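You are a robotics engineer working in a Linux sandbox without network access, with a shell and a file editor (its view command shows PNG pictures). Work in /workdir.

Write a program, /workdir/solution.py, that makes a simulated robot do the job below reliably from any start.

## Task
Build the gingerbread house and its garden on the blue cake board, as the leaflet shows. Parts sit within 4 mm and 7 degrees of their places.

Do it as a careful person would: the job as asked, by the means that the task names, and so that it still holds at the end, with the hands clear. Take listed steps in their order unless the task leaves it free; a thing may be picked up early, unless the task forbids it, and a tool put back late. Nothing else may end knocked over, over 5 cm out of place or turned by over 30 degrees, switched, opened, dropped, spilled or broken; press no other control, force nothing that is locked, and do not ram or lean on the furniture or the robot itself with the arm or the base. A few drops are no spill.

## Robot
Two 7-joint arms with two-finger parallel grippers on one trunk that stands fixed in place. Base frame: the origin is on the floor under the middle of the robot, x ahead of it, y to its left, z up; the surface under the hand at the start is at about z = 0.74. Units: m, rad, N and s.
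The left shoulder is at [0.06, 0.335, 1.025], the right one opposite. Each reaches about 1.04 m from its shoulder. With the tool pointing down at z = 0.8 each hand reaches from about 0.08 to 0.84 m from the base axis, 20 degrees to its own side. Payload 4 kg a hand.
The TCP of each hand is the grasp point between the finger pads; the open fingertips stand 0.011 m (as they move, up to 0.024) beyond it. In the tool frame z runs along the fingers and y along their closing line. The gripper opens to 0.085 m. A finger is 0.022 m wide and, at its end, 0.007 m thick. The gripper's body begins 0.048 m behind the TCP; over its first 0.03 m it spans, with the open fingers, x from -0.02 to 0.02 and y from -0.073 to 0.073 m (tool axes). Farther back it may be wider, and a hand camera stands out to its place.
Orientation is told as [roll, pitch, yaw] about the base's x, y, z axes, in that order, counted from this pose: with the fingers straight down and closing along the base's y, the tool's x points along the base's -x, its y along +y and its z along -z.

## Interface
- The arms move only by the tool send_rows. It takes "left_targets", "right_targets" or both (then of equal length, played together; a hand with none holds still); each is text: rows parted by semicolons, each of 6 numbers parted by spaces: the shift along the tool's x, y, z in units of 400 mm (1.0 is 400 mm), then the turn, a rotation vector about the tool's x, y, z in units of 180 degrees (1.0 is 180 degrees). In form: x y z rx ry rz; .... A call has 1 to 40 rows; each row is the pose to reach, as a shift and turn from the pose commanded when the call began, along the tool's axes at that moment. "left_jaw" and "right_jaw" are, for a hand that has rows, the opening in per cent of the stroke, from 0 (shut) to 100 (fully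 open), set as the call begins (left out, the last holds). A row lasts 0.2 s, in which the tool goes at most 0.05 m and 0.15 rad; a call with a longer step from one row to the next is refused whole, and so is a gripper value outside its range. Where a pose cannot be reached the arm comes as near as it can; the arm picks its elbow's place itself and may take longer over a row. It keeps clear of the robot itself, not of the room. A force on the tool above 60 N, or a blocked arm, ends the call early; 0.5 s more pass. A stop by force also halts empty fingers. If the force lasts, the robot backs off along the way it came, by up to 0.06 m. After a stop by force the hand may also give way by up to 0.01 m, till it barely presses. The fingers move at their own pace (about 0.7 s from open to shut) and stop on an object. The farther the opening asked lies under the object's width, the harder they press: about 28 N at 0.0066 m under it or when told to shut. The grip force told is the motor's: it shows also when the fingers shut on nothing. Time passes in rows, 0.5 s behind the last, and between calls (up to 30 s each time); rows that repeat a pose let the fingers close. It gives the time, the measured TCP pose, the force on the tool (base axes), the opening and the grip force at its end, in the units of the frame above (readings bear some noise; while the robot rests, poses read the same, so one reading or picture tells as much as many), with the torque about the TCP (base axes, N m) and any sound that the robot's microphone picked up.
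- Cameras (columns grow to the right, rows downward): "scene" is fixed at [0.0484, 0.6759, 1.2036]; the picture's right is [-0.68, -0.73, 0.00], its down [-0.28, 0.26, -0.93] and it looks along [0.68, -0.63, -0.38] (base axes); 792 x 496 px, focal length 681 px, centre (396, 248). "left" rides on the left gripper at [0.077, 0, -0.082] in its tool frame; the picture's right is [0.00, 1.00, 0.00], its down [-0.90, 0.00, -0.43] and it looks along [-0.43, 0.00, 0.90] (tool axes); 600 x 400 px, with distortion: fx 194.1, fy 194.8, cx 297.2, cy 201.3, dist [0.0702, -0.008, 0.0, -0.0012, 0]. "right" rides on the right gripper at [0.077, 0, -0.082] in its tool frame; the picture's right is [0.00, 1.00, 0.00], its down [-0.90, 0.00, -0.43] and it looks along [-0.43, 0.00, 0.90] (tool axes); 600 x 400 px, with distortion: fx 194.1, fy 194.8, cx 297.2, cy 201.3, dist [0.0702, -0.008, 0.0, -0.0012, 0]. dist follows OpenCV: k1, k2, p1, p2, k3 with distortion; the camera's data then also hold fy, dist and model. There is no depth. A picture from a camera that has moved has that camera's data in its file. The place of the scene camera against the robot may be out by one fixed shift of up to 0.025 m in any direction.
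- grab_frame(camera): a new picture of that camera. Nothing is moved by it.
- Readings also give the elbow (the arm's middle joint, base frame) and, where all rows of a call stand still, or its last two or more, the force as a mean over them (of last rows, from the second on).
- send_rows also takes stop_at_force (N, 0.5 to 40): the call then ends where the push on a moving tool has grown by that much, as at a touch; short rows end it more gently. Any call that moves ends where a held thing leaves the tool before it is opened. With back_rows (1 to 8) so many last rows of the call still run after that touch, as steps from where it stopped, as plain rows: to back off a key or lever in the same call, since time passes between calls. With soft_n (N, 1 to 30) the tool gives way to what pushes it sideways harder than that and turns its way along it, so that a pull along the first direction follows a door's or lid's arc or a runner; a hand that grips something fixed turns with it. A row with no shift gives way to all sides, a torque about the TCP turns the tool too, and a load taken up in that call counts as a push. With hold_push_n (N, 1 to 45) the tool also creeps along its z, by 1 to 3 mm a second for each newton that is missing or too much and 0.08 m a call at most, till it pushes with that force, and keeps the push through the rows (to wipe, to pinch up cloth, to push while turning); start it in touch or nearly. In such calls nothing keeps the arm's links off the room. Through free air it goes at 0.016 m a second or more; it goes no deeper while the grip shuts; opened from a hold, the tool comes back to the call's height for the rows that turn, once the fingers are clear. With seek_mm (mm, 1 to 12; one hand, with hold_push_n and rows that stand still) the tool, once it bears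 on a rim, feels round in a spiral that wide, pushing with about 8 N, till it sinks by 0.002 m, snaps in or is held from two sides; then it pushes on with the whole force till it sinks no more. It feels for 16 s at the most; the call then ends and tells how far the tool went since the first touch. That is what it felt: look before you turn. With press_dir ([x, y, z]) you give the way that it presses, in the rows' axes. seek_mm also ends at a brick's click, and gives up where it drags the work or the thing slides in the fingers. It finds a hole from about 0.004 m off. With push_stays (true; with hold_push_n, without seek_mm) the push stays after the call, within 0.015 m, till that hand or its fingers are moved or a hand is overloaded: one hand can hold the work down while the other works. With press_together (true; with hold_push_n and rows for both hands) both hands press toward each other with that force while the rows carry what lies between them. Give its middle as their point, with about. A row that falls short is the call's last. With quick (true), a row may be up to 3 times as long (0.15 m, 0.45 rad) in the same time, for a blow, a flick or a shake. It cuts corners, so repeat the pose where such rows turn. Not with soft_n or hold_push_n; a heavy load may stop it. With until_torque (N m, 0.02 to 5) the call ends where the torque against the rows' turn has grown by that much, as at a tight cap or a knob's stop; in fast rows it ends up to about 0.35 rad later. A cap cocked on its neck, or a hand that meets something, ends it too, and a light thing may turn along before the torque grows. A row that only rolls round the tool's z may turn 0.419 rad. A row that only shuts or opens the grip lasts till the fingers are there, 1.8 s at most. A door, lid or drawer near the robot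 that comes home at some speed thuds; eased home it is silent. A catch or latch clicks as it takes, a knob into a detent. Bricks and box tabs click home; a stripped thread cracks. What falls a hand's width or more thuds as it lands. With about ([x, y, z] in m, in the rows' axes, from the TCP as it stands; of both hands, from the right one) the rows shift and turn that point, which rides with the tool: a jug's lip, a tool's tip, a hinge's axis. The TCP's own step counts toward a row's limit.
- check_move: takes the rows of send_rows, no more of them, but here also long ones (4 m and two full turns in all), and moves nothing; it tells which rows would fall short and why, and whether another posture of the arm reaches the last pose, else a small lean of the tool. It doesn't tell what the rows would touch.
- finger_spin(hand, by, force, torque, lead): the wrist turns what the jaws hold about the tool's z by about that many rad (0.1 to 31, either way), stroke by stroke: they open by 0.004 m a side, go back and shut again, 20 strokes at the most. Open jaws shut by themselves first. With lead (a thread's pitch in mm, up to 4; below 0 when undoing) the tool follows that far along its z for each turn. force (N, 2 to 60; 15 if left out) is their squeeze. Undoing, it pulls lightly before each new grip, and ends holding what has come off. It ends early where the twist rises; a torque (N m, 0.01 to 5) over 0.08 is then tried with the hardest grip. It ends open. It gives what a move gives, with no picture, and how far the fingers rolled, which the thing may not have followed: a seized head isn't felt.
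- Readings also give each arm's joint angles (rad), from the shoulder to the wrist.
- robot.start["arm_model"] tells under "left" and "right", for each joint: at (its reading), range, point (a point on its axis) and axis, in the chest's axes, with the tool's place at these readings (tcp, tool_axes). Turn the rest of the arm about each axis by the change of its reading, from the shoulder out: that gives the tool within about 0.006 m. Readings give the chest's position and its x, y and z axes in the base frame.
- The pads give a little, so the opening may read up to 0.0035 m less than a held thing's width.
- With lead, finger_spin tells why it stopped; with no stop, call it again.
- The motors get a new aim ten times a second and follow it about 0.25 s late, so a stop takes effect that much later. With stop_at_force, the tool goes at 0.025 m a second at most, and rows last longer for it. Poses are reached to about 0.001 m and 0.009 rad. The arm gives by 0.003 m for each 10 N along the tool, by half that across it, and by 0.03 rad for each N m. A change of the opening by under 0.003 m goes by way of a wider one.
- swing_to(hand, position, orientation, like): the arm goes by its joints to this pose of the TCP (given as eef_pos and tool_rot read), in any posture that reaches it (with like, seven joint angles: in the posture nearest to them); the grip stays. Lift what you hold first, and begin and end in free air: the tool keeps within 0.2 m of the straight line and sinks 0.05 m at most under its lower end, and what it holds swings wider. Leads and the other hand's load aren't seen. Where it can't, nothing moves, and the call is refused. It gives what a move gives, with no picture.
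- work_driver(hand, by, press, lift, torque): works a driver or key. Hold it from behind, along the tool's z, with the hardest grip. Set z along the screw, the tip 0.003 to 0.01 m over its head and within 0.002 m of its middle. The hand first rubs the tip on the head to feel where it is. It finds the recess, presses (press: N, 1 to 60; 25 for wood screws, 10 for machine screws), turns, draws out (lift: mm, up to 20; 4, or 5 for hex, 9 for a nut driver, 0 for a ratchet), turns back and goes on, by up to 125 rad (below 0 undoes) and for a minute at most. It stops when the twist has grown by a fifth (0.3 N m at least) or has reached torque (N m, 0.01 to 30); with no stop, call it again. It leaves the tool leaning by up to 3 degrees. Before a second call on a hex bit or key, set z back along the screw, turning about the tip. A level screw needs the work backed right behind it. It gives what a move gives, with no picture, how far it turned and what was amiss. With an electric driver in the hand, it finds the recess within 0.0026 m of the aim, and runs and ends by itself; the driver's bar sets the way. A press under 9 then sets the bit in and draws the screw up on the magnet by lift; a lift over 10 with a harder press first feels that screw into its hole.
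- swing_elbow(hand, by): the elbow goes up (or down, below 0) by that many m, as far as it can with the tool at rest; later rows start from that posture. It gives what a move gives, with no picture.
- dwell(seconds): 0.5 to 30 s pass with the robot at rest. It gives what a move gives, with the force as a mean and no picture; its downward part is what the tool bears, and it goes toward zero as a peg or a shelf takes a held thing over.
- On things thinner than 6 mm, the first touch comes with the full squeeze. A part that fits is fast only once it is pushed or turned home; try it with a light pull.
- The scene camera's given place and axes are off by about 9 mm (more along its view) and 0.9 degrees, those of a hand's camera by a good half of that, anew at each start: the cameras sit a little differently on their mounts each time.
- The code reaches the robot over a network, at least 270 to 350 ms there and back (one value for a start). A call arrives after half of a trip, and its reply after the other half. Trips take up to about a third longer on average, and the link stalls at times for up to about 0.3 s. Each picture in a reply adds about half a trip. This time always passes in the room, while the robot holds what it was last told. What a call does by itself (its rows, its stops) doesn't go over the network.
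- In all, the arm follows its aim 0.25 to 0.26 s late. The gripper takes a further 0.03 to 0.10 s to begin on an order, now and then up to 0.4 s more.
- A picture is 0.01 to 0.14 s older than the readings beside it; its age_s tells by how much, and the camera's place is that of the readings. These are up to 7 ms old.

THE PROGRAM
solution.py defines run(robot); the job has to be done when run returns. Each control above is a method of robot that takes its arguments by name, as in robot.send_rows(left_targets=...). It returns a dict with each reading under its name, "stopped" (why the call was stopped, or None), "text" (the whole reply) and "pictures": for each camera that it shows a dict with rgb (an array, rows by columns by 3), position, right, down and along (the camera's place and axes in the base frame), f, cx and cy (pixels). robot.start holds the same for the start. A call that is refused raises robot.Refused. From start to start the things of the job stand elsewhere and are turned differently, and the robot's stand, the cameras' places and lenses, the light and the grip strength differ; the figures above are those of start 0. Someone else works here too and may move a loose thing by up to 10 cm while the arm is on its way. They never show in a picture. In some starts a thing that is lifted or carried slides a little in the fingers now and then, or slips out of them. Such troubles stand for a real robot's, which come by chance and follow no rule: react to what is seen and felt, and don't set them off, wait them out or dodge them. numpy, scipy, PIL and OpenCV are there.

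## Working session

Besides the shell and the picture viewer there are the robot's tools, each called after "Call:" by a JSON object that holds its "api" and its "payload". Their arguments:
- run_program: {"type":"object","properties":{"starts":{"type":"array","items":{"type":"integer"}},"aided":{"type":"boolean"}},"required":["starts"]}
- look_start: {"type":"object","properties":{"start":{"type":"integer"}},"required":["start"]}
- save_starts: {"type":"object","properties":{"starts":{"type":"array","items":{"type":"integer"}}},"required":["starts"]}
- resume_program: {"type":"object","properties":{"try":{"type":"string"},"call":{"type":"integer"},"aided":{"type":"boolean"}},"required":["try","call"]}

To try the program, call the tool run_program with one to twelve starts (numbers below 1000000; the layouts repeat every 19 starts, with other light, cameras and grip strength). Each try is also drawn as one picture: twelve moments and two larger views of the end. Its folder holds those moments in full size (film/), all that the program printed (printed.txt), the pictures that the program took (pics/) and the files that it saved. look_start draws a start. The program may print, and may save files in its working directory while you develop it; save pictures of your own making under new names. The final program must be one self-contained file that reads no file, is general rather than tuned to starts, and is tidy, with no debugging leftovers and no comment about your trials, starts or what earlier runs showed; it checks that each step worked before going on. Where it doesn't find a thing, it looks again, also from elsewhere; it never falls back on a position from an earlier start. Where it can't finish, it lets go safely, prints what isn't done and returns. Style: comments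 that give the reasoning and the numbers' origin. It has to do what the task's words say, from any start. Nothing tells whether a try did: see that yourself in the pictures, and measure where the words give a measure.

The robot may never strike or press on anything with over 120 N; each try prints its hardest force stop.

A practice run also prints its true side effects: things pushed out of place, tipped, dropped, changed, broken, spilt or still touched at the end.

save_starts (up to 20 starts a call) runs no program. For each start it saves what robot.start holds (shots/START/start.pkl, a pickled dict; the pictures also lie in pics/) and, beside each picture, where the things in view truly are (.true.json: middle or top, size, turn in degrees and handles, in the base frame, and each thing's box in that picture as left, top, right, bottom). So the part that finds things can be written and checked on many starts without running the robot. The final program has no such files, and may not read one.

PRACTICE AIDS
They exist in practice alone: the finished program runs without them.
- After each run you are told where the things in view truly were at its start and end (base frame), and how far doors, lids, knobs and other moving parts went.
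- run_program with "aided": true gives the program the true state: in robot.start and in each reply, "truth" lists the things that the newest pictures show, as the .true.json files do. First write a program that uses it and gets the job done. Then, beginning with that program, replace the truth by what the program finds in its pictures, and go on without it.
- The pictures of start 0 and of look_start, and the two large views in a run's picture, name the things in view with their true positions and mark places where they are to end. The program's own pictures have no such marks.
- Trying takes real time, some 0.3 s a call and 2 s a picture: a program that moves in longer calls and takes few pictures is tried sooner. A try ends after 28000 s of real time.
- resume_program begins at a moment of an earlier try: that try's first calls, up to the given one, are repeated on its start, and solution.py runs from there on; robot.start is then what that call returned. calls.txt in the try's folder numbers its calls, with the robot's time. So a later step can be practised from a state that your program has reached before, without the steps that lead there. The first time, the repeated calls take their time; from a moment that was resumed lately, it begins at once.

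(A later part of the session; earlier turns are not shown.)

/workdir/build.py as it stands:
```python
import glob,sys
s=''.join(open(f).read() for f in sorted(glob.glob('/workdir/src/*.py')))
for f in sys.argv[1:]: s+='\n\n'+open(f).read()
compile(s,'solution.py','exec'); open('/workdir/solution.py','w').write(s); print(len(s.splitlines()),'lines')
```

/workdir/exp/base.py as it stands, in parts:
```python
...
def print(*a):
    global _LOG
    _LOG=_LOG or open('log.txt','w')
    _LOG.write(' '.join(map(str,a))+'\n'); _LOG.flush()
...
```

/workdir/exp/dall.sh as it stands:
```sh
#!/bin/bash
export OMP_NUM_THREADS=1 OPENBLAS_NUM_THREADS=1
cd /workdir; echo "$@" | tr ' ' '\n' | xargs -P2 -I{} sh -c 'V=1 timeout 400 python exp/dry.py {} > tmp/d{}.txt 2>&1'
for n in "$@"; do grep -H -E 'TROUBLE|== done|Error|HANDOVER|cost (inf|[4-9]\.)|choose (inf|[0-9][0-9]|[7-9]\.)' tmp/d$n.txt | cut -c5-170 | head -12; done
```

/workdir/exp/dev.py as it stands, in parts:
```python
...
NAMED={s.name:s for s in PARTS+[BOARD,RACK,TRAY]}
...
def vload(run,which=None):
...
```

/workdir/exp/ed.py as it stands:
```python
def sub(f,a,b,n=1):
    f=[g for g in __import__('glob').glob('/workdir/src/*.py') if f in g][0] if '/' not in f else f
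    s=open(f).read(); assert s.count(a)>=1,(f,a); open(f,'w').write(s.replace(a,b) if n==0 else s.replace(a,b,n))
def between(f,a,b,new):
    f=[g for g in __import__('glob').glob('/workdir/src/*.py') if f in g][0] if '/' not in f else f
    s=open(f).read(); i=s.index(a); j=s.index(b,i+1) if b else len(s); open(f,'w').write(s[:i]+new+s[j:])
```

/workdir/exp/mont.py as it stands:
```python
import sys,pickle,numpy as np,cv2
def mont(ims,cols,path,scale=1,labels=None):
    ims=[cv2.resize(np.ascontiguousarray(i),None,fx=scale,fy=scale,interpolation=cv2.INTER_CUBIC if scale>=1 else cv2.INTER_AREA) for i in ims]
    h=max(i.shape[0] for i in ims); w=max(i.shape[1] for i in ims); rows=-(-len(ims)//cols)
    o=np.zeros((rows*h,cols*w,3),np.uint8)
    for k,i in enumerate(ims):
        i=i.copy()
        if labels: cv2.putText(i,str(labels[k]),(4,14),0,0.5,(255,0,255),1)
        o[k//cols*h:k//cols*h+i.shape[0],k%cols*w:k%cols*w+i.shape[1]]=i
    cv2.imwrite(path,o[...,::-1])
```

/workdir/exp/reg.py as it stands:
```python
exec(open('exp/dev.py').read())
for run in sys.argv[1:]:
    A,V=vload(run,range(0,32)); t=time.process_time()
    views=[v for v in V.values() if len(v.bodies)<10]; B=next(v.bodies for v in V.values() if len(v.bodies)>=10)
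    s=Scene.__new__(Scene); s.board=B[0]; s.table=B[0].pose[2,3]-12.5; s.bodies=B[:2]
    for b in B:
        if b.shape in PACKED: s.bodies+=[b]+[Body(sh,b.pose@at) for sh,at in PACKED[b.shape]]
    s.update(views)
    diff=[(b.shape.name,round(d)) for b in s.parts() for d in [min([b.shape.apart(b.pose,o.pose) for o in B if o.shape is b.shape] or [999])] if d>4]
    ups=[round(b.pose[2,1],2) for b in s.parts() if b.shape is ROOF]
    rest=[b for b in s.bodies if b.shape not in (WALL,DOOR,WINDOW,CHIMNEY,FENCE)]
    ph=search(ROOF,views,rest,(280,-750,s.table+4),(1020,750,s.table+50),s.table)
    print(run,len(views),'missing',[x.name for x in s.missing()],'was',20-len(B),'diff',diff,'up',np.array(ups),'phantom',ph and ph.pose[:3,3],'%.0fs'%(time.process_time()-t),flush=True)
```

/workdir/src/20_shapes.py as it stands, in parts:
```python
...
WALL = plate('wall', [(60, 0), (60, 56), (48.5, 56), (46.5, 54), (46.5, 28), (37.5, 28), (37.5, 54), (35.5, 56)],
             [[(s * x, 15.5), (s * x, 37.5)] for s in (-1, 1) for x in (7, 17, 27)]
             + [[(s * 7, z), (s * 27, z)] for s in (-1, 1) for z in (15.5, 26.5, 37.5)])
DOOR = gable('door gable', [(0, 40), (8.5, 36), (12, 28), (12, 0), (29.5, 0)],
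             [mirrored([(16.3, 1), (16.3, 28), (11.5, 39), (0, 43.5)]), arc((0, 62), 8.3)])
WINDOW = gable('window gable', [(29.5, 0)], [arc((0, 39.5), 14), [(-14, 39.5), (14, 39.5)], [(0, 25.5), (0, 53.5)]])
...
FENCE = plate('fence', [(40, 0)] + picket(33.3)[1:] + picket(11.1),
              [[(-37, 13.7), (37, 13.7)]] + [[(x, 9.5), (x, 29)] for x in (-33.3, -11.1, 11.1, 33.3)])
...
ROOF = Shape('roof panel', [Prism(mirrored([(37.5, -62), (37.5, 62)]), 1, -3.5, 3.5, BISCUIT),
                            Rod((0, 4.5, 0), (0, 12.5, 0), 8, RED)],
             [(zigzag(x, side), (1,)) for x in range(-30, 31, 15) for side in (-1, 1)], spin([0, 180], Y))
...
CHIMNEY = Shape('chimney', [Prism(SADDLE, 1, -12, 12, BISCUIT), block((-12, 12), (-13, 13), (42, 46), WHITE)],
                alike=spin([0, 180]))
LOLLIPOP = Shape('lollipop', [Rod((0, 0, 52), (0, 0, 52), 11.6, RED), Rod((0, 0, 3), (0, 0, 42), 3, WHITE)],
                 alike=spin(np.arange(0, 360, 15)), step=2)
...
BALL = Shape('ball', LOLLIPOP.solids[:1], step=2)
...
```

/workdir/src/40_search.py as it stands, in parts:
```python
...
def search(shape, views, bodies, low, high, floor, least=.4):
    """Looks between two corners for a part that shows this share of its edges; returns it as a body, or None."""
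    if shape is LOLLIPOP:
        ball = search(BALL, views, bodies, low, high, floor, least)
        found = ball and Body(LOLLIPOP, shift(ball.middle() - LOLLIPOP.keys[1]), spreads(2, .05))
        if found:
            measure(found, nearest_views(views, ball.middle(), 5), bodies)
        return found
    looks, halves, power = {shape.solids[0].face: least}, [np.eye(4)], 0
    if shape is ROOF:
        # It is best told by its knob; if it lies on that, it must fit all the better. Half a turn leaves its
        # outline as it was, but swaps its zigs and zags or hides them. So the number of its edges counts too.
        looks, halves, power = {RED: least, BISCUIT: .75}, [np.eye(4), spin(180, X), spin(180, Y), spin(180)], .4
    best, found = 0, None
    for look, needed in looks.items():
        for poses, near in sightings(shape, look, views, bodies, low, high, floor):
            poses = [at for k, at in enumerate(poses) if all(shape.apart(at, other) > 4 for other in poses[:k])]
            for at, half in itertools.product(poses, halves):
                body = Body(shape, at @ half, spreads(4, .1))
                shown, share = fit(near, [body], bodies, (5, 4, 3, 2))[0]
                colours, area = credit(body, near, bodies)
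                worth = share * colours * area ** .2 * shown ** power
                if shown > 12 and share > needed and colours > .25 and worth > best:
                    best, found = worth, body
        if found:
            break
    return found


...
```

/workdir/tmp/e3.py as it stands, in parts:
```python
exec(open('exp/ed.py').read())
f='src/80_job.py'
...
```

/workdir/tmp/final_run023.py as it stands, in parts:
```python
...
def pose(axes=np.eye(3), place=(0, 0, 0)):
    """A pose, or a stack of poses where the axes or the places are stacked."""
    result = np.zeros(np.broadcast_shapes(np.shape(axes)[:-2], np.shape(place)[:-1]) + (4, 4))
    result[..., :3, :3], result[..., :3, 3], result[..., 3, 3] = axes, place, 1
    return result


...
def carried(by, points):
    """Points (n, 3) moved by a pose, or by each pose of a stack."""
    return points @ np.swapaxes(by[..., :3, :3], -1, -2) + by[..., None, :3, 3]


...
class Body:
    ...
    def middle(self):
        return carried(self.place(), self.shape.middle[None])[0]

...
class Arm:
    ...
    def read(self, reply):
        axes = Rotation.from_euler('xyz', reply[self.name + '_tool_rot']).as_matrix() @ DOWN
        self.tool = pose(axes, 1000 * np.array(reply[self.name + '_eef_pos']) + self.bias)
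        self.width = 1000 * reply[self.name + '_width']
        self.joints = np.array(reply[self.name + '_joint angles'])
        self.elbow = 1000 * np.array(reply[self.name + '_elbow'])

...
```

```bash
cd /workdir; export OMP_NUM_THREADS=1 OPENBLAS_NUM_THREADS=1; cat > exp/ph.py <<'E'
exec(open('exp/dev.py').read())
run=sys.argv[1]
A,V=vload(run,range(0,32))
views=[v for v in V.values() if len(v.bodies)<10]; B=next(v.bodies for v in V.values() if len(v.bodies)>=10)
print([(b.shape.name,b.middle()) for b in B if b.shape in (ROOF,CHIMNEY,FENCE,LOLLIPOP)])
rest=[b for b in B if b.shape not in (WALL,DOOR,WINDOW,CHIMNEY,FENCE)]
_c=credit
def credit(b,v,o):
    r=_c(b,v,o)
    if LAST[0][0][1]>.35 and r[0]>.2: print('  ',b.pose[:3,3],'up %.2f'%b.pose[2,1],'fit',np.array(LAST[0][0]),'credit',np.array(r),'lowest %.0f'%carried(b.pose,b.shape.skin)[:,2].min())
    return r
_f=fit; LAST=[0]
def fit(*a,**k): LAST[0]=_f(*a,**k); return LAST[0]
_s=sightings
def sightings(*a): print(' look',a[1]); return _s(*a)
for i in range(2):
    b=search(ROOF,views,rest,(280,-750,744),(1020,750,790),740); print('=>',b and (b.pose[:3,3],b.pose[2,1]))
E
(python exp/ph.py 018_start42 > tmp/a.txt &  python exp/ph.py 022_start99 > tmp/b.txt; wait); cat tmp/a.txt tmp/b.txt | cut -c1-400
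```

```text
[('fence', array([ 480.98, -283.19,  766.39])), ('fence', array([ 481.01, -406.68,  766.51])), ('roof panel', array([ 674.89, -453.63,  763.1 ])), ('lollipop', array([ 379.93, -136.97,  749.33])), ('roof panel', array([ 584.12, -262.87,  768.96])), ('lollipop', array([ 511.29, -546.78,  748.55])), ('chimney', array([ 394.39, -531.48,  762.3 ]))]
 look 2
 look 0
   [415.87 304.02 765.63] up 0.02 fit [360.     0.63] credit [   0.76 3257.96] lowest 727
   [415.87 303.81 768.9 ] up -0.04 fit [638.     0.35] credit [   0.6  3371.83] lowest 731
   [415.84 304.   765.61] up 0.02 fit [360.     0.63] credit [   0.76 3251.48] lowest 727
   [416.43 304.12 769.76] up -0.04 fit [646.     0.36] credit [   0.58 3478.49] lowest 731
   [416.1  303.86 768.75] up -0.03 fit [630.     0.35] credit [   0.59 3463.6 ] lowest 730
   [415.91 304.27 765.65] up 0.02 fit [359.     0.66] credit [   0.75 3247.94] lowest 728
   [415.96 304.28 765.62] up 0.02 fit [360.     0.67] credit [   0.77 3265.32] lowest 728
   [417.34 307.84 770.33] up 0.10 fit [421.     0.49] credit [   0.71 2972.06] lowest 730
   [415.65 303.01 765.9 ] up 0.02 fit [369.     0.62] credit [   0.76 3260.19] lowest 728
   [415.7  303.25 765.94] up 0.02 fit [370.     0.61] credit [   0.77 3253.02] lowest 728
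   [415.71 300.6  767.26] up 0.02 fit [369.     0.66] credit [   0.76 3288.93] lowest 729
   [415.69 300.69 767.26] up 0.02 fit [372.     0.67] credit [   0.76 3274.27] lowest 729
   [415.97 302.08 770.8 ] up -0.05 fit [681.     0.36] credit [   0.62 3384.51] lowest 733
   [415.46 304.47 765.46] up 0.04 fit [426.     0.43] credit [   0.75 3154.68] lowest 727
   [415.28 303.56 765.21] up 0.03 fit [430.     0.44] credit [   0.77 3177.51] lowest 727
   [478.92 289.01 765.74] up -0.03 fit [583.     0.43] credit [   0.65 3174.65] lowest 728
   [479.63 289.16 765.65] up 0.00 fit [371.     0.64] credit [   0.72 3112.33] lowest 728
   [479.28 288.77 765.59] up -0.01 fit [579.    0.4] credit [   0.65 3143.49] lowest 728
   [479.59 289.06 765.62] up 0.01 fit [375.     0.63] credit [   0.75 3047.72] lowest 728
   [479.54 288.5  765.49] up 0.00 fit [368.     0.63] credit [   0.73 3101.7 ] lowest 728
   [478.94 288.67 765.8 ] up -0.02 fit [569.     0.44] credit [   0.64 3187.78] lowest 728
   [479.45 288.32 765.42] up 0.00 fit [373.     0.64] credit [   0.74 3020.46] lowest 728
   [479.36 288.54 765.4 ] up -0.01 fit [555.     0.43] credit [   0.66 3122.68] lowest 728
   [479.21 288.98 765.97] up -0.02 fit [567.     0.43] credit [   0.65 3185.42] lowest 728
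   [479.62 289.27 765.73] up 0.01 fit [367.     0.64] credit [   0.72 3123.15] lowest 728
   [479.51 289.11 765.83] up -0.01 fit [554.     0.42] credit [   0.65 3158.19] lowest 728
   [479.57 289.2  765.69] up 0.01 fit [371.     0.63] credit [   0.74 3064.34] lowest 728
   [476.84 265.16 766.25] up -0.06 fit [385.     0.44] credit [   0.37 3318.58] lowest 728
   [476.85 265.13 766.36] up -0.06 fit [386.     0.44] credit [   0.44 3254.13] lowest 728
   [477.3  263.38 765.96] up -0.10 fit [415.     0.47] credit [   0.29 3459.53] lowest 728
   [477.25 263.39 765.95] up -0.10 fit [421.     0.46] credit [   0.34 3394.48] lowest 728
   [542.7  281.76 780.29] up -0.11 fit [522.     0.36] credit [   0.47 4146.91] lowest 721
   [542.69 281.75 779.04] up 0.11 fit [561.     0.36] credit [   0.4  4202.02] lowest 721
   [542.65 281.63 779.75] up -0.11 fit [526.     0.36] credit [   0.47 4120.65] lowest 721
   [542.65 281.3  778.33] up 0.11 fit [568.     0.36] credit [   0.42 4166.54] lowest 720
   [ 481.57 -405.47  717.19] up -0.02 fit [249.     0.62] credit [   0.83 1368.89] lowest 655
   [ 482.49 -405.83  716.76] up 0.02 fit [244.     0.53] credit [   0.8  1459.11] lowest 654
   [ 481.73 -405.85  718.94] up -0.02 fit [250.     0.62] credit [   0.85 1554.92] lowest 657
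   [ 482.32 -407.59  717.31] up 0.02 fit [264.     0.54] credit [   0.85 1363.74] lowest 654
   [ 481.7  -406.81  718.08] up -0.02 fit [249.     0.62] credit [   0.8  1370.73] lowest 655
   [ 481.81 -406.71  718.14] up 0.02 fit [322.     0.54] credit [   0.82 1489.58] lowest 655
   [ 482.02 -406.3   718.96] up -0.02 fit [250.     0.63] credit [   0.83 1577.77] lowest 656
   [ 479.72 -409.41  717.32] up -0.03 fit [299.     0.55] credit [   0.86 1318.67] lowest 653
   [ 477.14 -418.15  719.68] up 0.09 fit [273.     0.45] credit [   0.8  1435.84] lowest 650
   [ 480.58 -414.87  717.6 ] up -0.02 fit [296.     0.51] credit [   0.84 1376.38] lowest 650
   [ 477.95 -416.77  718.67] up 0.07 fit [261.     0.46] credit [   0.85 1506.78] lowest 650
   [ 478.94 -414.9   718.49] up -0.05 fit [294.     0.47] credit [   0.81 1366.62] lowest 651
   [ 477.79 -404.48  717.7 ] up -0.05 fit [262.     0.54] credit [   0.84 1362.53] lowest 655
   [ 475.81 -400.53  721.27] up 0.10 fit [258.     0.48] credit [   0.75 1667.29] lowest 655
   [ 477.95 -407.83  717.92] up -0.06 fit [249.     0.59] credit [   0.81 1483.92] lowest 654
   [ 475.56 -401.2   721.56] up 0.10 fit [257.     0.51] credit [   0.71 1534.06] lowest 656
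=> None
 look 2
 look 0
   [415.64 300.72 766.36] up 0.01 fit [362.    0.7] credit [   0.76 3292.21] lowest 728
   [415.83 303.25 765.35] up -0.01 fit [606.    0.4] credit [   0.64 3401.63] lowest 727
   [415.63 300.72 766.34] up 0.01 fit [361.    0.7] credit [   0.76 3303.64] lowest 728
   [415.8  303.65 765.74] up 0.02 fit [360.     0.63] credit [   0.75 3255.27] lowest 727
   [416.21 300.09 778.15] up -0.05 fit [659.     0.36] credit [   0.47 3682.01] lowest 740
   [415.78 303.76 765.75] up 0.02 fit [362.     0.62] credit [   0.77 3254.16] lowest 727
   [415.6  303.23 769.41] up -0.04 fit [637.     0.36] credit [   0.61 3364.9 ] lowest 730
   [416.15 303.88 769.4 ] up -0.04 fit [646.     0.37] credit [   0.59 3456.03] lowest 731
   [415.82 304.08 765.68] up 0.02 fit [360.     0.62] credit [   0.75 3246.67] lowest 728
   [415.84 304.04 765.67] up 0.02 fit [360.     0.62] credit [   0.77 3255.02] lowest 728
   [415.76 303.53 765.89] up 0.02 fit [364.     0.62] credit [   0.75 3252.78] lowest 728
   [415.77 302.12 771.56] up -0.05 fit [635.     0.35] credit [   0.54 3499.15] lowest 731
   [415.75 303.2  765.96] up 0.02 fit [363.     0.63] credit [   0.77 3263.91] lowest 728
   [416.27 302.09 766.73] up 0.01 fit [413.     0.57] credit [   0.73 3343.54] lowest 729
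   [416.26 301.88 766.99] up 0.01 fit [413.     0.57] credit [   0.73 3340.62] lowest 729
   [415.74 303.51 765.99] up 0.02 fit [360.     0.62] credit [   0.75 3251.87] lowest 728
   [416.24 299.66 779.34] up -0.05 fit [682.     0.35] credit [   0.46 3709.72] lowest 741
   [415.64 300.84 767.08] up 0.02 fit [366.     0.66] credit [   0.77 3275.76] lowest 729
   [479.83 294.97 766.06] up 0.04 fit [418.     0.56] credit [   0.7  3037.76] lowest 728
   [479.75 296.22 766.55] up -0.04 fit [574.     0.39] credit [   0.63 3105.25] lowest 728
   [479.8  294.55 766.16] up 0.03 fit [416.     0.57] credit [   0.65 3085.36] lowest 728
   [479.65 288.9  765.72] up 0.00 fit [370.     0.64] credit [   0.72 3118.45] lowest 728
   [479.62 288.65 765.8 ] up -0.00 fit [558.     0.42] credit [   0.65 3185.5 ] lowest 728
   [479.59 288.4  765.23] up -0.00 fit [374.     0.62] credit [   0.74 3003.44] lowest 728
   [479.68 288.74 765.6 ] up 0.00 fit [555.     0.45] credit [   0.66 3131.62] lowest 728
   [479.51 288.52 765.37] up 0.00 fit [369.     0.66] credit [   0.74 3088.47] lowest 728
   [479.59 288.52 765.56] up 0.00 fit [555.     0.43] credit [   0.64 3167.48] lowest 728
   [479.53 288.32 765.18] up -0.00 fit [373.     0.66] credit [   0.75 3007.62] lowest 727
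   [479.46 288.02 764.93] up 0.00 fit [552.     0.46] credit [   0.68 3095.67] lowest 727
   [479.1  289.01 765.78] up -0.02 fit [571.     0.46] credit [   0.66 3178.59] lowest 728
   [479.68 289.04 765.75] up 0.00 fit [369.     0.64] credit [   0.73 3124.46] lowest 728
   [479.88 288.75 765.32] up 0.01 fit [554.     0.46] credit [   0.66 3139.87] lowest 727
   [479.69 289.05 765.77] up 0.00 fit [373.     0.63] credit [   0.74 3063.03] lowest 728
   [479.55 289.13 765.97] up 0.01 fit [369.     0.64] credit [   0.72 3128.8 ] lowest 728
   [479.03 288.89 774.09] up -0.01 fit [617.     0.37] credit [   0.51 3563.24] lowest 736
   [479.56 289.3  765.82] up 0.01 fit [372.     0.63] credit [   0.73 3071.42] lowest 728
   [479.33 288.98 774.26] up -0.00 fit [613.     0.36] credit [   0.49 3518.3 ] lowest 736
   [478.91 289.21 766.14] up -0.03 fit [577.     0.44] credit [   0.65 3184.89] lowest 728
   [479.56 289.34 765.94] up 0.01 fit [368.     0.63] credit [   0.71 3116.9 ] lowest 728
   [479.39 288.84 765.83] up -0.01 fit [580.    0.4] credit [   0.65 3151.44] lowest 728
   [479.57 289.41 766.09] up 0.01 fit [372.     0.63] credit [   0.73 3074.26] lowest 728
   [542.73 281.51 778.37] up -0.12 fit [516.     0.37] credit [   0.48 4072.32] lowest 720
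   [542.95 283.32 780.91] up 0.10 fit [531.     0.37] credit [   0.4 4222. ] lowest 722
   [543.02 283.4  781.08] up 0.10 fit [527.     0.35] credit [   0.41 4203.45] lowest 722
   [ 481.48 -408.87  718.51] up 0.00 fit [243.     0.57] credit [   0.85 1345.58] lowest 654
   [ 479.16 -408.55  719.64] up 0.03 fit [255.     0.54] credit [   0.86 1535.86] lowest 656
   [ 481.65 -409.38  717.59] up 0.01 fit [241.     0.58] credit [   0.83 1434.7 ] lowest 653
   [ 479.75 -407.78  719.22] up 0.03 fit [255.     0.56] credit [   0.8  1348.08] lowest 656
   [ 479.47 -410.94  716.99] up -0.04 fit [235.     0.58] credit [   0.89 1292.72] lowest 652
   [ 474.03 -409.18  719.12] up 0.13 fit [239.     0.53] credit [   0.8  1607.48] lowest 655
   [ 480.65 -408.53  716.69] up -0.01 fit [234.     0.59] credit [   0.85 1370.14] lowest 652
   [ 474.22 -409.09  718.43] up 0.12 fit [246.     0.52] credit [   0.79 1437.12] lowest 655
   [ 478.1  -394.55  731.23] up -0.05 fit [381.    0.4] credit [   0.57 1821.95] lowest 661
   [ 476.6  -394.    728.05] up 0.09 fit [281.     0.43] credit [   0.59 1876.58] lowest 658
   [ 476.7  -394.4   729.96] up -0.08 fit [319.     0.44] credit [   0.54 1872.38] lowest 660
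   [ 475.45 -393.43  731.39] up 0.11 fit [293.     0.47] credit [   0.48 1906.35] lowest 661
   [ 473.07 -401.64  715.13] up -0.13 fit [247.     0.41] credit [   0.77 1269.46] lowest 643
   [ 474.16 -400.31  718.78] up 0.11 fit [259.     0.42] credit [   0.63 1443.99] lowest 646
   [ 476.98 -398.53  717.16] up -0.05 fit [235.     0.45] credit [   0.71 1266.98] lowest 645
   [ 471.88 -400.2   719.32] up 0.15 fit [258.     0.41] credit [   0.57 1412.16] lowest 647
=> None
[('fence', array([ 480.07, -283.5 ,  766.71])), ('fence', array([ 480.02, -406.47,  767.56])), ('roof panel', array([ 583.19, -263.28,  769.43])), ('lollipop', array([ 379.03, -136.36,  750.16])), ('roof panel', array([ 674.08, -453.68,  763.79])), ('lollipop', array([ 510.18, -546.5 ,  749.67])), ('chimney', array([ 393.35, -530.91,  763.44]))]
 look 2
 look 0
   [415.54 303.91 765.46] up 0.02 fit [363.    0.6] credit [   0.69 3297.86] lowest 728
   [415.47 303.82 765.29] up 0.02 fit [366.     0.56] credit [   0.73 3321.06] lowest 727
   [415.64 304.05 765.54] up 0.02 fit [362.     0.57] credit [   0.68 3318.7 ] lowest 728
   [415.65 304.1  765.64] up 0.02 fit [365.     0.59] credit [   0.74 3313.1 ] lowest 728
   [415.57 303.88 765.23] up 0.02 fit [354.     0.58] credit [   0.67 3324.42] lowest 727
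   [415.38 303.6  765.19] up -0.02 fit [598.     0.35] credit [   0.58 3499.6 ] lowest 727
   [415.57 303.89 765.26] up 0.02 fit [357.     0.57] credit [   0.72 3339.37] lowest 727
   [415.94 304.03 765.52] up -0.01 fit [624.     0.36] credit [   0.56 3483.25] lowest 728
   [415.61 304.   765.43] up 0.02 fit [365.     0.57] credit [   0.68 3317.35] lowest 728
   [415.63 304.09 765.58] up 0.02 fit [366.     0.58] credit [   0.74 3321.74] lowest 728
   [415.65 303.83 765.68] up 0.02 fit [370.     0.55] credit [   0.68 3326.56] lowest 728
   [415.59 303.74 765.61] up 0.02 fit [371.     0.56] credit [   0.72 3332.11] lowest 728
   [415.61 304.06 765.64] up 0.02 fit [367.     0.56] credit [   0.68 3305.87] lowest 728
   [415.61 304.03 765.58] up 0.02 fit [369.     0.54] credit [   0.73 3320.3 ] lowest 728
   [479.45 288.61 766.8 ] up 0.01 fit [363.     0.58] credit [   0.67 3186.84] lowest 729
   [478.72 288.18 766.57] up -0.03 fit [575.     0.35] credit [   0.62 3242.1 ] lowest 728
   [479.46 288.63 766.87] up 0.01 fit [364.     0.57] credit [   0.69 3113.8 ] lowest 729
   [479.11 288.69 768.47] up -0.02 fit [585.     0.35] credit [   0.57 3281.8 ] lowest 730
   [479.5  288.87 767.06] up 0.01 fit [362.     0.58] credit [   0.67 3193.93] lowest 729
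   [478.62 288.82 766.85] up -0.04 fit [578.     0.38] credit [   0.62 3214.44] lowest 728
   [479.5  288.88 767.03] up 0.01 fit [365.     0.58] credit [   0.7 3112.4] lowest 729
   [479.55 289.18 766.98] up -0.02 fit [571.     0.41] credit [   0.6  3209.11] lowest 729
   [479.57 288.33 767.13] up 0.01 fit [366.     0.58] credit [   0.68 3189.12] lowest 729
   [479.28 288.19 767.03] up -0.01 fit [559.     0.38] credit [   0.61 3244.77] lowest 729
   [479.59 288.36 767.13] up 0.01 fit [369.     0.57] credit [   0.69 3097.2 ] lowest 730
   [479.5  288.63 767.11] up -0.01 fit [566.     0.39] credit [   0.61 3231.1 ] lowest 729
   [479.48 288.66 767.07] up 0.01 fit [368.     0.57] credit [   0.66 3196.3 ] lowest 729
   [479.03 288.43 766.77] up -0.02 fit [574.     0.36] credit [   0.6  3245.78] lowest 729
   [479.49 288.66 767.1 ] up 0.01 fit [368.     0.57] credit [   0.69 3118.52] lowest 729
   [479.33 288.69 767.92] up -0.01 fit [569.     0.36] credit [   0.59 3264.42] lowest 730
   [479.55 288.89 767.43] up 0.01 fit [370.     0.58] credit [   0.67 3199.21] lowest 730
   [479.51 288.82 767.46] up 0.01 fit [374.     0.55] credit [   0.69 3126.28] lowest 730
   [479.53 288.2  767.08] up -0.00 fit [578.     0.37] credit [   0.61 3248.62] lowest 730
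   [479.27 286.87 766.08] up 0.00 fit [363.     0.62] credit [   0.69 3130.35] lowest 728
   [479.71 288.43 767.06] up -0.00 fit [566.     0.38] credit [   0.61 3235.2 ] lowest 730
   [479.24 286.87 766.08] up 0.00 fit [366.     0.62] credit [   0.7  3049.15] lowest 728
   [ 478.6  -406.95  719.79] up 0.03 fit [256.     0.57] credit [   0.83 1415.21] lowest 656
   [ 479.35 -407.72  718.11] up -0.02 fit [250.     0.59] credit [   0.86 1453.96] lowest 654
   [ 475.59 -407.35  720.06] up 0.09 fit [245.     0.54] credit [   0.81 1654.15] lowest 656
   [ 478.18 -407.3   719.45] up -0.04 fit [242.     0.57] credit [   0.85 1422.18] lowest 656
   [ 472.97 -404.74  715.07] up -0.14 fit [247.     0.44] credit [   0.87 1363.  ] lowest 652
   [ 475.84 -403.85  719.62] up 0.08 fit [230.     0.55] credit [   0.82 1626.1 ] lowest 657
   [ 478.22 -402.    718.26] up -0.05 fit [232.     0.51] credit [   0.8  1489.24] lowest 655
   [ 475.77 -402.9   719.44] up 0.08 fit [233.     0.55] credit [   0.81 1500.71] lowest 656
   [ 477.4  -394.23  731.42] up 0.05 fit [277.     0.48] credit [   0.54 1955.35] lowest 662
   [ 476.35 -394.02  734.26] up -0.08 fit [373.    0.4] credit [   0.5  2045.74] lowest 664
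   [ 476.64 -396.76  728.14] up 0.07 fit [274.     0.46] credit [   0.61 1724.39] lowest 660
   [ 468.59 -402.07  719.36] up -0.19 fit [274.    0.4] credit [   0.57 1488.27] lowest 648
   [ 468.31 -404.46  715.01] up -0.19 fit [252.     0.45] credit [   0.57 1398.15] lowest 644
=> None
 look 2
 look 0
   [415.53 303.69 765.53] up 0.02 fit [359.     0.57] credit [   0.67 3306.67] lowest 727
   [415.53 303.69 765.54] up 0.02 fit [360.     0.57] credit [   0.72 3326.42] lowest 727
   [415.41 303.75 765.24] up 0.02 fit [361.    0.6] credit [   0.73 3308.03] lowest 727
   [415.44 303.75 765.24] up 0.02 fit [359.     0.57] credit [   0.68 3305.2 ] lowest 727
   [415.62 304.08 765.6 ] up 0.02 fit [371.     0.53] credit [   0.68 3305.49] lowest 728
   [415.58 304.02 765.5 ] up 0.02 fit [369.     0.57] credit [   0.74 3317.42] lowest 728
   [419.05 328.05 770.94] up 0.19 fit [419.     0.38] credit [   0.47 3083.23] lowest 732
   [419.11 327.97 771.21] up 0.20 fit [430.     0.37] credit [   0.45 3040.22] lowest 732
   [415.85 302.03 769.41] up 0.03 fit [437.     0.39] credit [   0.67 3366.82] lowest 731
   [423.3  337.96 771.26] up 0.16 fit [402.     0.37] credit [   0.39 3099.81] lowest 730
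   [422.96 338.34 770.93] up 0.16 fit [407.     0.37] credit [   0.34 3047.07] lowest 730
   [479.09 288.61 766.8 ] up -0.02 fit [551.     0.41] credit [   0.6 3245.9] lowest 729
   [479.44 288.86 766.93] up 0.01 fit [365.     0.58] credit [   0.67 3187.89] lowest 729
   [479.41 288.95 766.97] up -0.02 fit [545.     0.41] credit [   0.6  3221.43] lowest 729
   [479.48 288.95 766.96] up 0.01 fit [367.     0.59] credit [   0.7  3106.99] lowest 729
   [479.46 288.59 767.08] up -0.01 fit [574.     0.38] credit [   0.6 3248.8] lowest 730
   [479.5  288.7  767.07] up 0.01 fit [362.     0.58] credit [   0.66 3196.66] lowest 730
   [479.58 288.68 766.95] up -0.01 fit [566.    0.4] credit [   0.61 3237.54] lowest 729
   [479.54 288.68 767.06] up 0.01 fit [362.     0.57] credit [   0.69 3116.14] lowest 729
   [479.64 288.53 766.56] up -0.00 fit [588.    0.4] credit [   0.62 3225.99] lowest 729
   [479.47 288.71 766.77] up 0.01 fit [364.     0.58] credit [   0.67 3185.59] lowest 729
   [479.76 288.55 766.58] up 0.00 fit [561.     0.44] credit [   0.61 3216.91] lowest 729
   [479.5  288.75 766.76] up 0.01 fit [365.     0.58] credit [   0.71 3107.49] lowest 729
   [479.53 288.66 766.81] up 0.01 fit [361.     0.57] credit [   0.66 3182.41] lowest 729
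   [479.47 288.58 766.9 ] up -0.01 fit [570.     0.38] credit [   0.6  3241.67] lowest 729
   [479.53 288.62 766.78] up 0.01 fit [362.     0.57] credit [   0.7 3103. ] lowest 729
   [479.6  288.72 766.79] up -0.01 fit [565.    0.4] credit [   0.61 3232.08] lowest 729
   [479.39 288.84 767.49] up 0.02 fit [383.     0.48] credit [   0.66 3214.41] lowest 729
   [479.4  287.52 766.53] up 0.01 fit [387.     0.51] credit [   0.7  3067.96] lowest 729
   [479.24 288.63 767.51] up -0.02 fit [568.     0.38] credit [   0.6  3267.23] lowest 730
   [479.54 288.88 767.53] up 0.01 fit [363.     0.57] credit [   0.67 3204.8 ] lowest 730
   [479.56 288.96 767.51] up -0.01 fit [555.     0.39] credit [   0.61 3229.49] lowest 730
   [479.53 288.88 767.53] up 0.01 fit [367.     0.57] credit [   0.69 3128.95] lowest 730
   [ 476.8  -409.76  718.03] up -0.07 fit [281.     0.54] credit [   0.84 1412.06] lowest 653
   [ 475.74 -407.44  719.73] up 0.08 fit [238.     0.56] credit [   0.82 1625.53] lowest 656
   [ 481.71 -407.24  717.76] up 0.01 fit [278.    0.5] credit [   0.76 1481.65] lowest 654
   [ 477.94 -407.12  719.65] up 0.04 fit [254.     0.58] credit [   0.83 1415.93] lowest 656
   [ 476.31 -405.15  720.99] up 0.08 fit [252.     0.52] credit [   0.78 1533.98] lowest 659
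   [ 480.02 -407.79  718.91] up -0.02 fit [240.     0.57] credit [   0.81 1467.46] lowest 655
   [ 477.62 -403.85  722.2 ] up 0.06 fit [254.     0.54] credit [   0.76 1683.32] lowest 659
   [ 476.09 -407.35  718.91] up -0.09 fit [244.     0.55] credit [   0.84 1451.64] lowest 656
   [ 477.53 -376.15  745.89] up -0.11 fit [400.     0.37] credit [   0.27 2874.65] lowest 706
   [ 478.21 -395.94  737.12] up -0.07 fit [356.     0.37] credit [   0.49 1941.69] lowest 673
   [ 478.17 -395.28  737.86] up 0.07 fit [306.     0.39] credit [   0.45 2070.64] lowest 676
   [ 478.38 -395.69  740.06] up -0.04 fit [392.     0.38] credit [   0.4 2176.6] lowest 673
   [ 479.1  -395.48  740.08] up 0.03 fit [323.     0.37] credit [   0.4  2142.79] lowest 677
   [ 472.5  -407.28  720.75] up -0.15 fit [296.     0.56] credit [   0.8  1586.67] lowest 658
   [ 469.88 -409.76  728.27] up 0.21 fit [324.     0.45] credit [   0.47 2032.63] lowest 665
   [ 473.22 -408.37  720.6 ] up -0.14 fit [275.     0.59] credit [   0.81 1670.77] lowest 657
   [ 471.08 -404.43  729.67] up 0.20 fit [332.     0.41] credit [   0.4  1917.34] lowest 666
=> None
```

```bash
cd /workdir; export OMP_NUM_THREADS=1 OPENBLAS_NUM_THREADS=1; python - <<'E'
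exec(open('exp/dev.py').read())
import re
N=dict(NAMED,ball=BALL); lows=[]
for f in sorted(glob.glob('runs/01[4-9]*/log.txt')+glob.glob('runs/02*/log.txt')):
    for l in open(f):
        m=re.match(r'\[(\d+) .*?\] search ([a-z ]+) \[(.*?)\] z\[(.*?)\] x\[(.*?)\]',l)
        if m and m[2]!='lollipop':
            p,z,x=(np.array(m[i].split(),float) for i in (3,4,5)); at=pose(np.c_[x,np.cross(z,x),z],p)
            low=carried(at,N[m[2]].skin)[:,2].min(); lows.append(low)
            if low<736: print(f[5:-8],m[1],m[2],p,round(low))
print(len(lows))
E
```

```text
025_start103 126 roof panel [ 594.2 -473.2  746.9] 727
265
```

```bash
cd /workdir; export OMP_NUM_THREADS=1 OPENBLAS_NUM_THREADS=1; python - <<'E'
exec(open('exp/ed.py').read())
sub('40_',"""                if shown > 12 and share > needed and colours > .25 and worth > best:
""","""                sunk = floor - carried(body.pose, shape.skin)[:, 2].min()       # a true fit errs by under 4 mm
                if shown > 12 and share > needed and colours > .25 and sunk < 7 and worth > best:
""")
E
awk 'length>120{print FILENAME": "FNR}' src/*.py; diff -r tmp/src_run022 src; python build.py; python -m pyflakes solution.py 2>&1 | head; (echo 025_start103 022_start99 | xargs -P2 -n1 python exp/reg.py); timeout 200 bash exp/dall.sh 17 8
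```

```text
diff -r tmp/src_run022/20_shapes.py src/20_shapes.py
147c147,148
<         enter = np.maximum(np.minimum(near, far).max(1), 40 / lengths)      # from outside the camera's case
---
>         case = 40 if self.name == 'hand' else 0     # lines of sight begin inside the hand's own camera
>         enter = np.maximum(np.minimum(near, far).max(1), case / lengths)
diff -r tmp/src_run022/40_search.py src/40_search.py
126,127c126,127
< def sightings(shape, views, bodies, low, high, floor):
<     """Yields, for the largest unexplained blobs of the shape's colour between two corners, the
---
> def sightings(shape, look, views, bodies, low, high, floor):
>     """Yields, for the largest unexplained blobs of this look between two corners, the shape's
129d128
<     look = RED if shape is ROOF else shape.solids[0].face
241,242c240,241
< def search(shape, views, bodies, low, high, floor):
<     """Looks for a part between two corners; returns it as a body, or None."""
---
> def search(shape, views, bodies, low, high, floor, least=.4):
>     """Looks between two corners for a part that shows this share of its edges; returns it as a body, or None."""
244c243
<         ball = search(BALL, views, bodies, low, high, floor)
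---
>         ball = search(BALL, views, bodies, low, high, floor, least)
248a248,252
>     looks, halves, power = {shape.solids[0].face: least}, [np.eye(4)], 0
>     if shape is ROOF:
>         # It is best told by its knob; if it lies on that, it must fit all the better. Half a turn leaves its
>         # outline as it was, but swaps its zigs and zags or hides them. So the number of its edges counts too.
>         looks, halves, power = {RED: least, BISCUIT: .75}, [np.eye(4), spin(180, X), spin(180, Y), spin(180)], .4
250,258c254,266
<     for poses, near in sightings(shape, views, bodies, low, high, floor):
<         poses = [at for k, at in enumerate(poses) if all(shape.apart(at, other) > 4 for other in poses[:k])]
<         # Half a turn leaves a roof panel as it was, but swaps the zigs and zags of its icing.
<         for at in poses + [at @ ROOF.alike[1] for at in poses if shape is ROOF]:
<             body = Body(shape, at, spreads(4, .1))
<             shown, share = fit(near, [body], bodies, (5, 4, 3, 2))[0]
<             colours, area = credit(body, near, bodies)
<             if shown > 12 and share > .4 and colours > .25 and share * colours * area ** .2 > best:
<                 best, found = share * colours * area ** .2, body
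---
>     for look, needed in looks.items():
>         for poses, near in sightings(shape, look, views, bodies, low, high, floor):
>             poses = [at for k, at in enumerate(poses) if all(shape.apart(at, other) > 4 for other in poses[:k])]
>             for at, half in itertools.product(poses, halves):
>                 body = Body(shape, at @ half, spreads(4, .1))
>                 shown, share = fit(near, [body], bodies, (5, 4, 3, 2))[0]
>                 colours, area = credit(body, near, bodies)
>                 worth = share * colours * area ** .2 * shown ** power
>                 sunk = floor - carried(body.pose, shape.skin)[:, 2].min()       # a true fit errs by under 4 mm
>                 if shown > 12 and share > needed and colours > .25 and sunk < 7 and worth > best:
>                     best, found = worth, body
>         if found:
>             break
264c272
<     top = table - shape.box[0, 2]
---
>     look, top = shape.solids[0].face, table - shape.box[0, 2]
266c274
<     for poses, near in sightings(shape, views, bodies, (250, -750, top), (1050, 750, top + 1), -np.inf):
---
>     for poses, near in sightings(shape, look, views, bodies, (250, -750, top), (1050, 750, top + 1), -np.inf):
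diff -r tmp/src_run022/70_scene.py src/70_scene.py
9,11c9,12
< # All parts, in the order in which they are searched for: the chimney last, since its shape fits into the others.
< KIT = [WALL, DOOR, WINDOW, ROOF, FORKED, POINTED, FENCE, GATE, LOLLIPOP,
<        WALL, ROOF, FORKED, POINTED, FENCE, LOLLIPOP, CHIMNEY]
---
> # All parts, in the order in which they are searched for: the largest first and the chimney last, since a small shape
> # fits into a large one.
> KIT = [ROOF, ROOF, WALL, DOOR, WINDOW, FORKED, POINTED, FENCE, GATE, LOLLIPOP,
>        WALL, FORKED, POINTED, FENCE, LOLLIPOP, CHIMNEY]
279c280
<         unsure = []
---
>         unsure, glimpsed = [], []
284c285,286
<             if body in suspects or credit(body, near, self.bodies)[1] > (400 if body.seat is None else 150):
---
>             colours, area = credit(body, near, self.bodies)
>             if body in suspects or area > (400 if body.seat is None else 150):
287c289,290
<                     unsure += [body] if credit(body, near, self.bodies)[0] > 0 else []
---
>                     unsure += [body] if colours > 0 else []
>                     glimpsed += [body.shape] if colours > 0 and area < 500 and body.seat is not None else []
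289a293
>         # A glimpse of a seated part may have too few edges to fit, so only a clear find can replace that.
293c297,298
<                 body = search(shape, views, self.bodies, (*low, self.table + 4), (*high, top), self.table)
---
>                 body = search(shape, views, self.bodies, (*low, self.table + 4), (*high, top), self.table,
>                               .7 if shape in glimpsed else .4)
diff -r tmp/src_run022/80_job.py src/80_job.py
355c355
<             raise Trouble(f'there is no room to put the {shape.name} aside')
---
>             raise Trouble(f'there is no room to put the {shape.name} aside', body.middle())
456c456
<         while self.failures < 14:
---
>         while self.failures < 20:
2370 lines
python3.13: No module named pyflakes
025_start103 22 missing [] was 0 diff [('roof panel', 86)] up [1. 1.] phantom None 36s
022_start99 22 missing [] was 0 diff [] up [0.96 0.97] phantom None 38s
d17.txt:      choose 31.7 right 1.7s
d17.txt:== done 17 True calls 333 rows 2158 pics 134 cpu 18 MB 295
d8.txt:== done 8 True calls 317 rows 1964 pics 128 cpu 18 MB 287
```

```bash
cd /workdir; cp solution.py tmp/final_run026.py; cp -r src tmp/src_run026
```

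```text
(no output)
```

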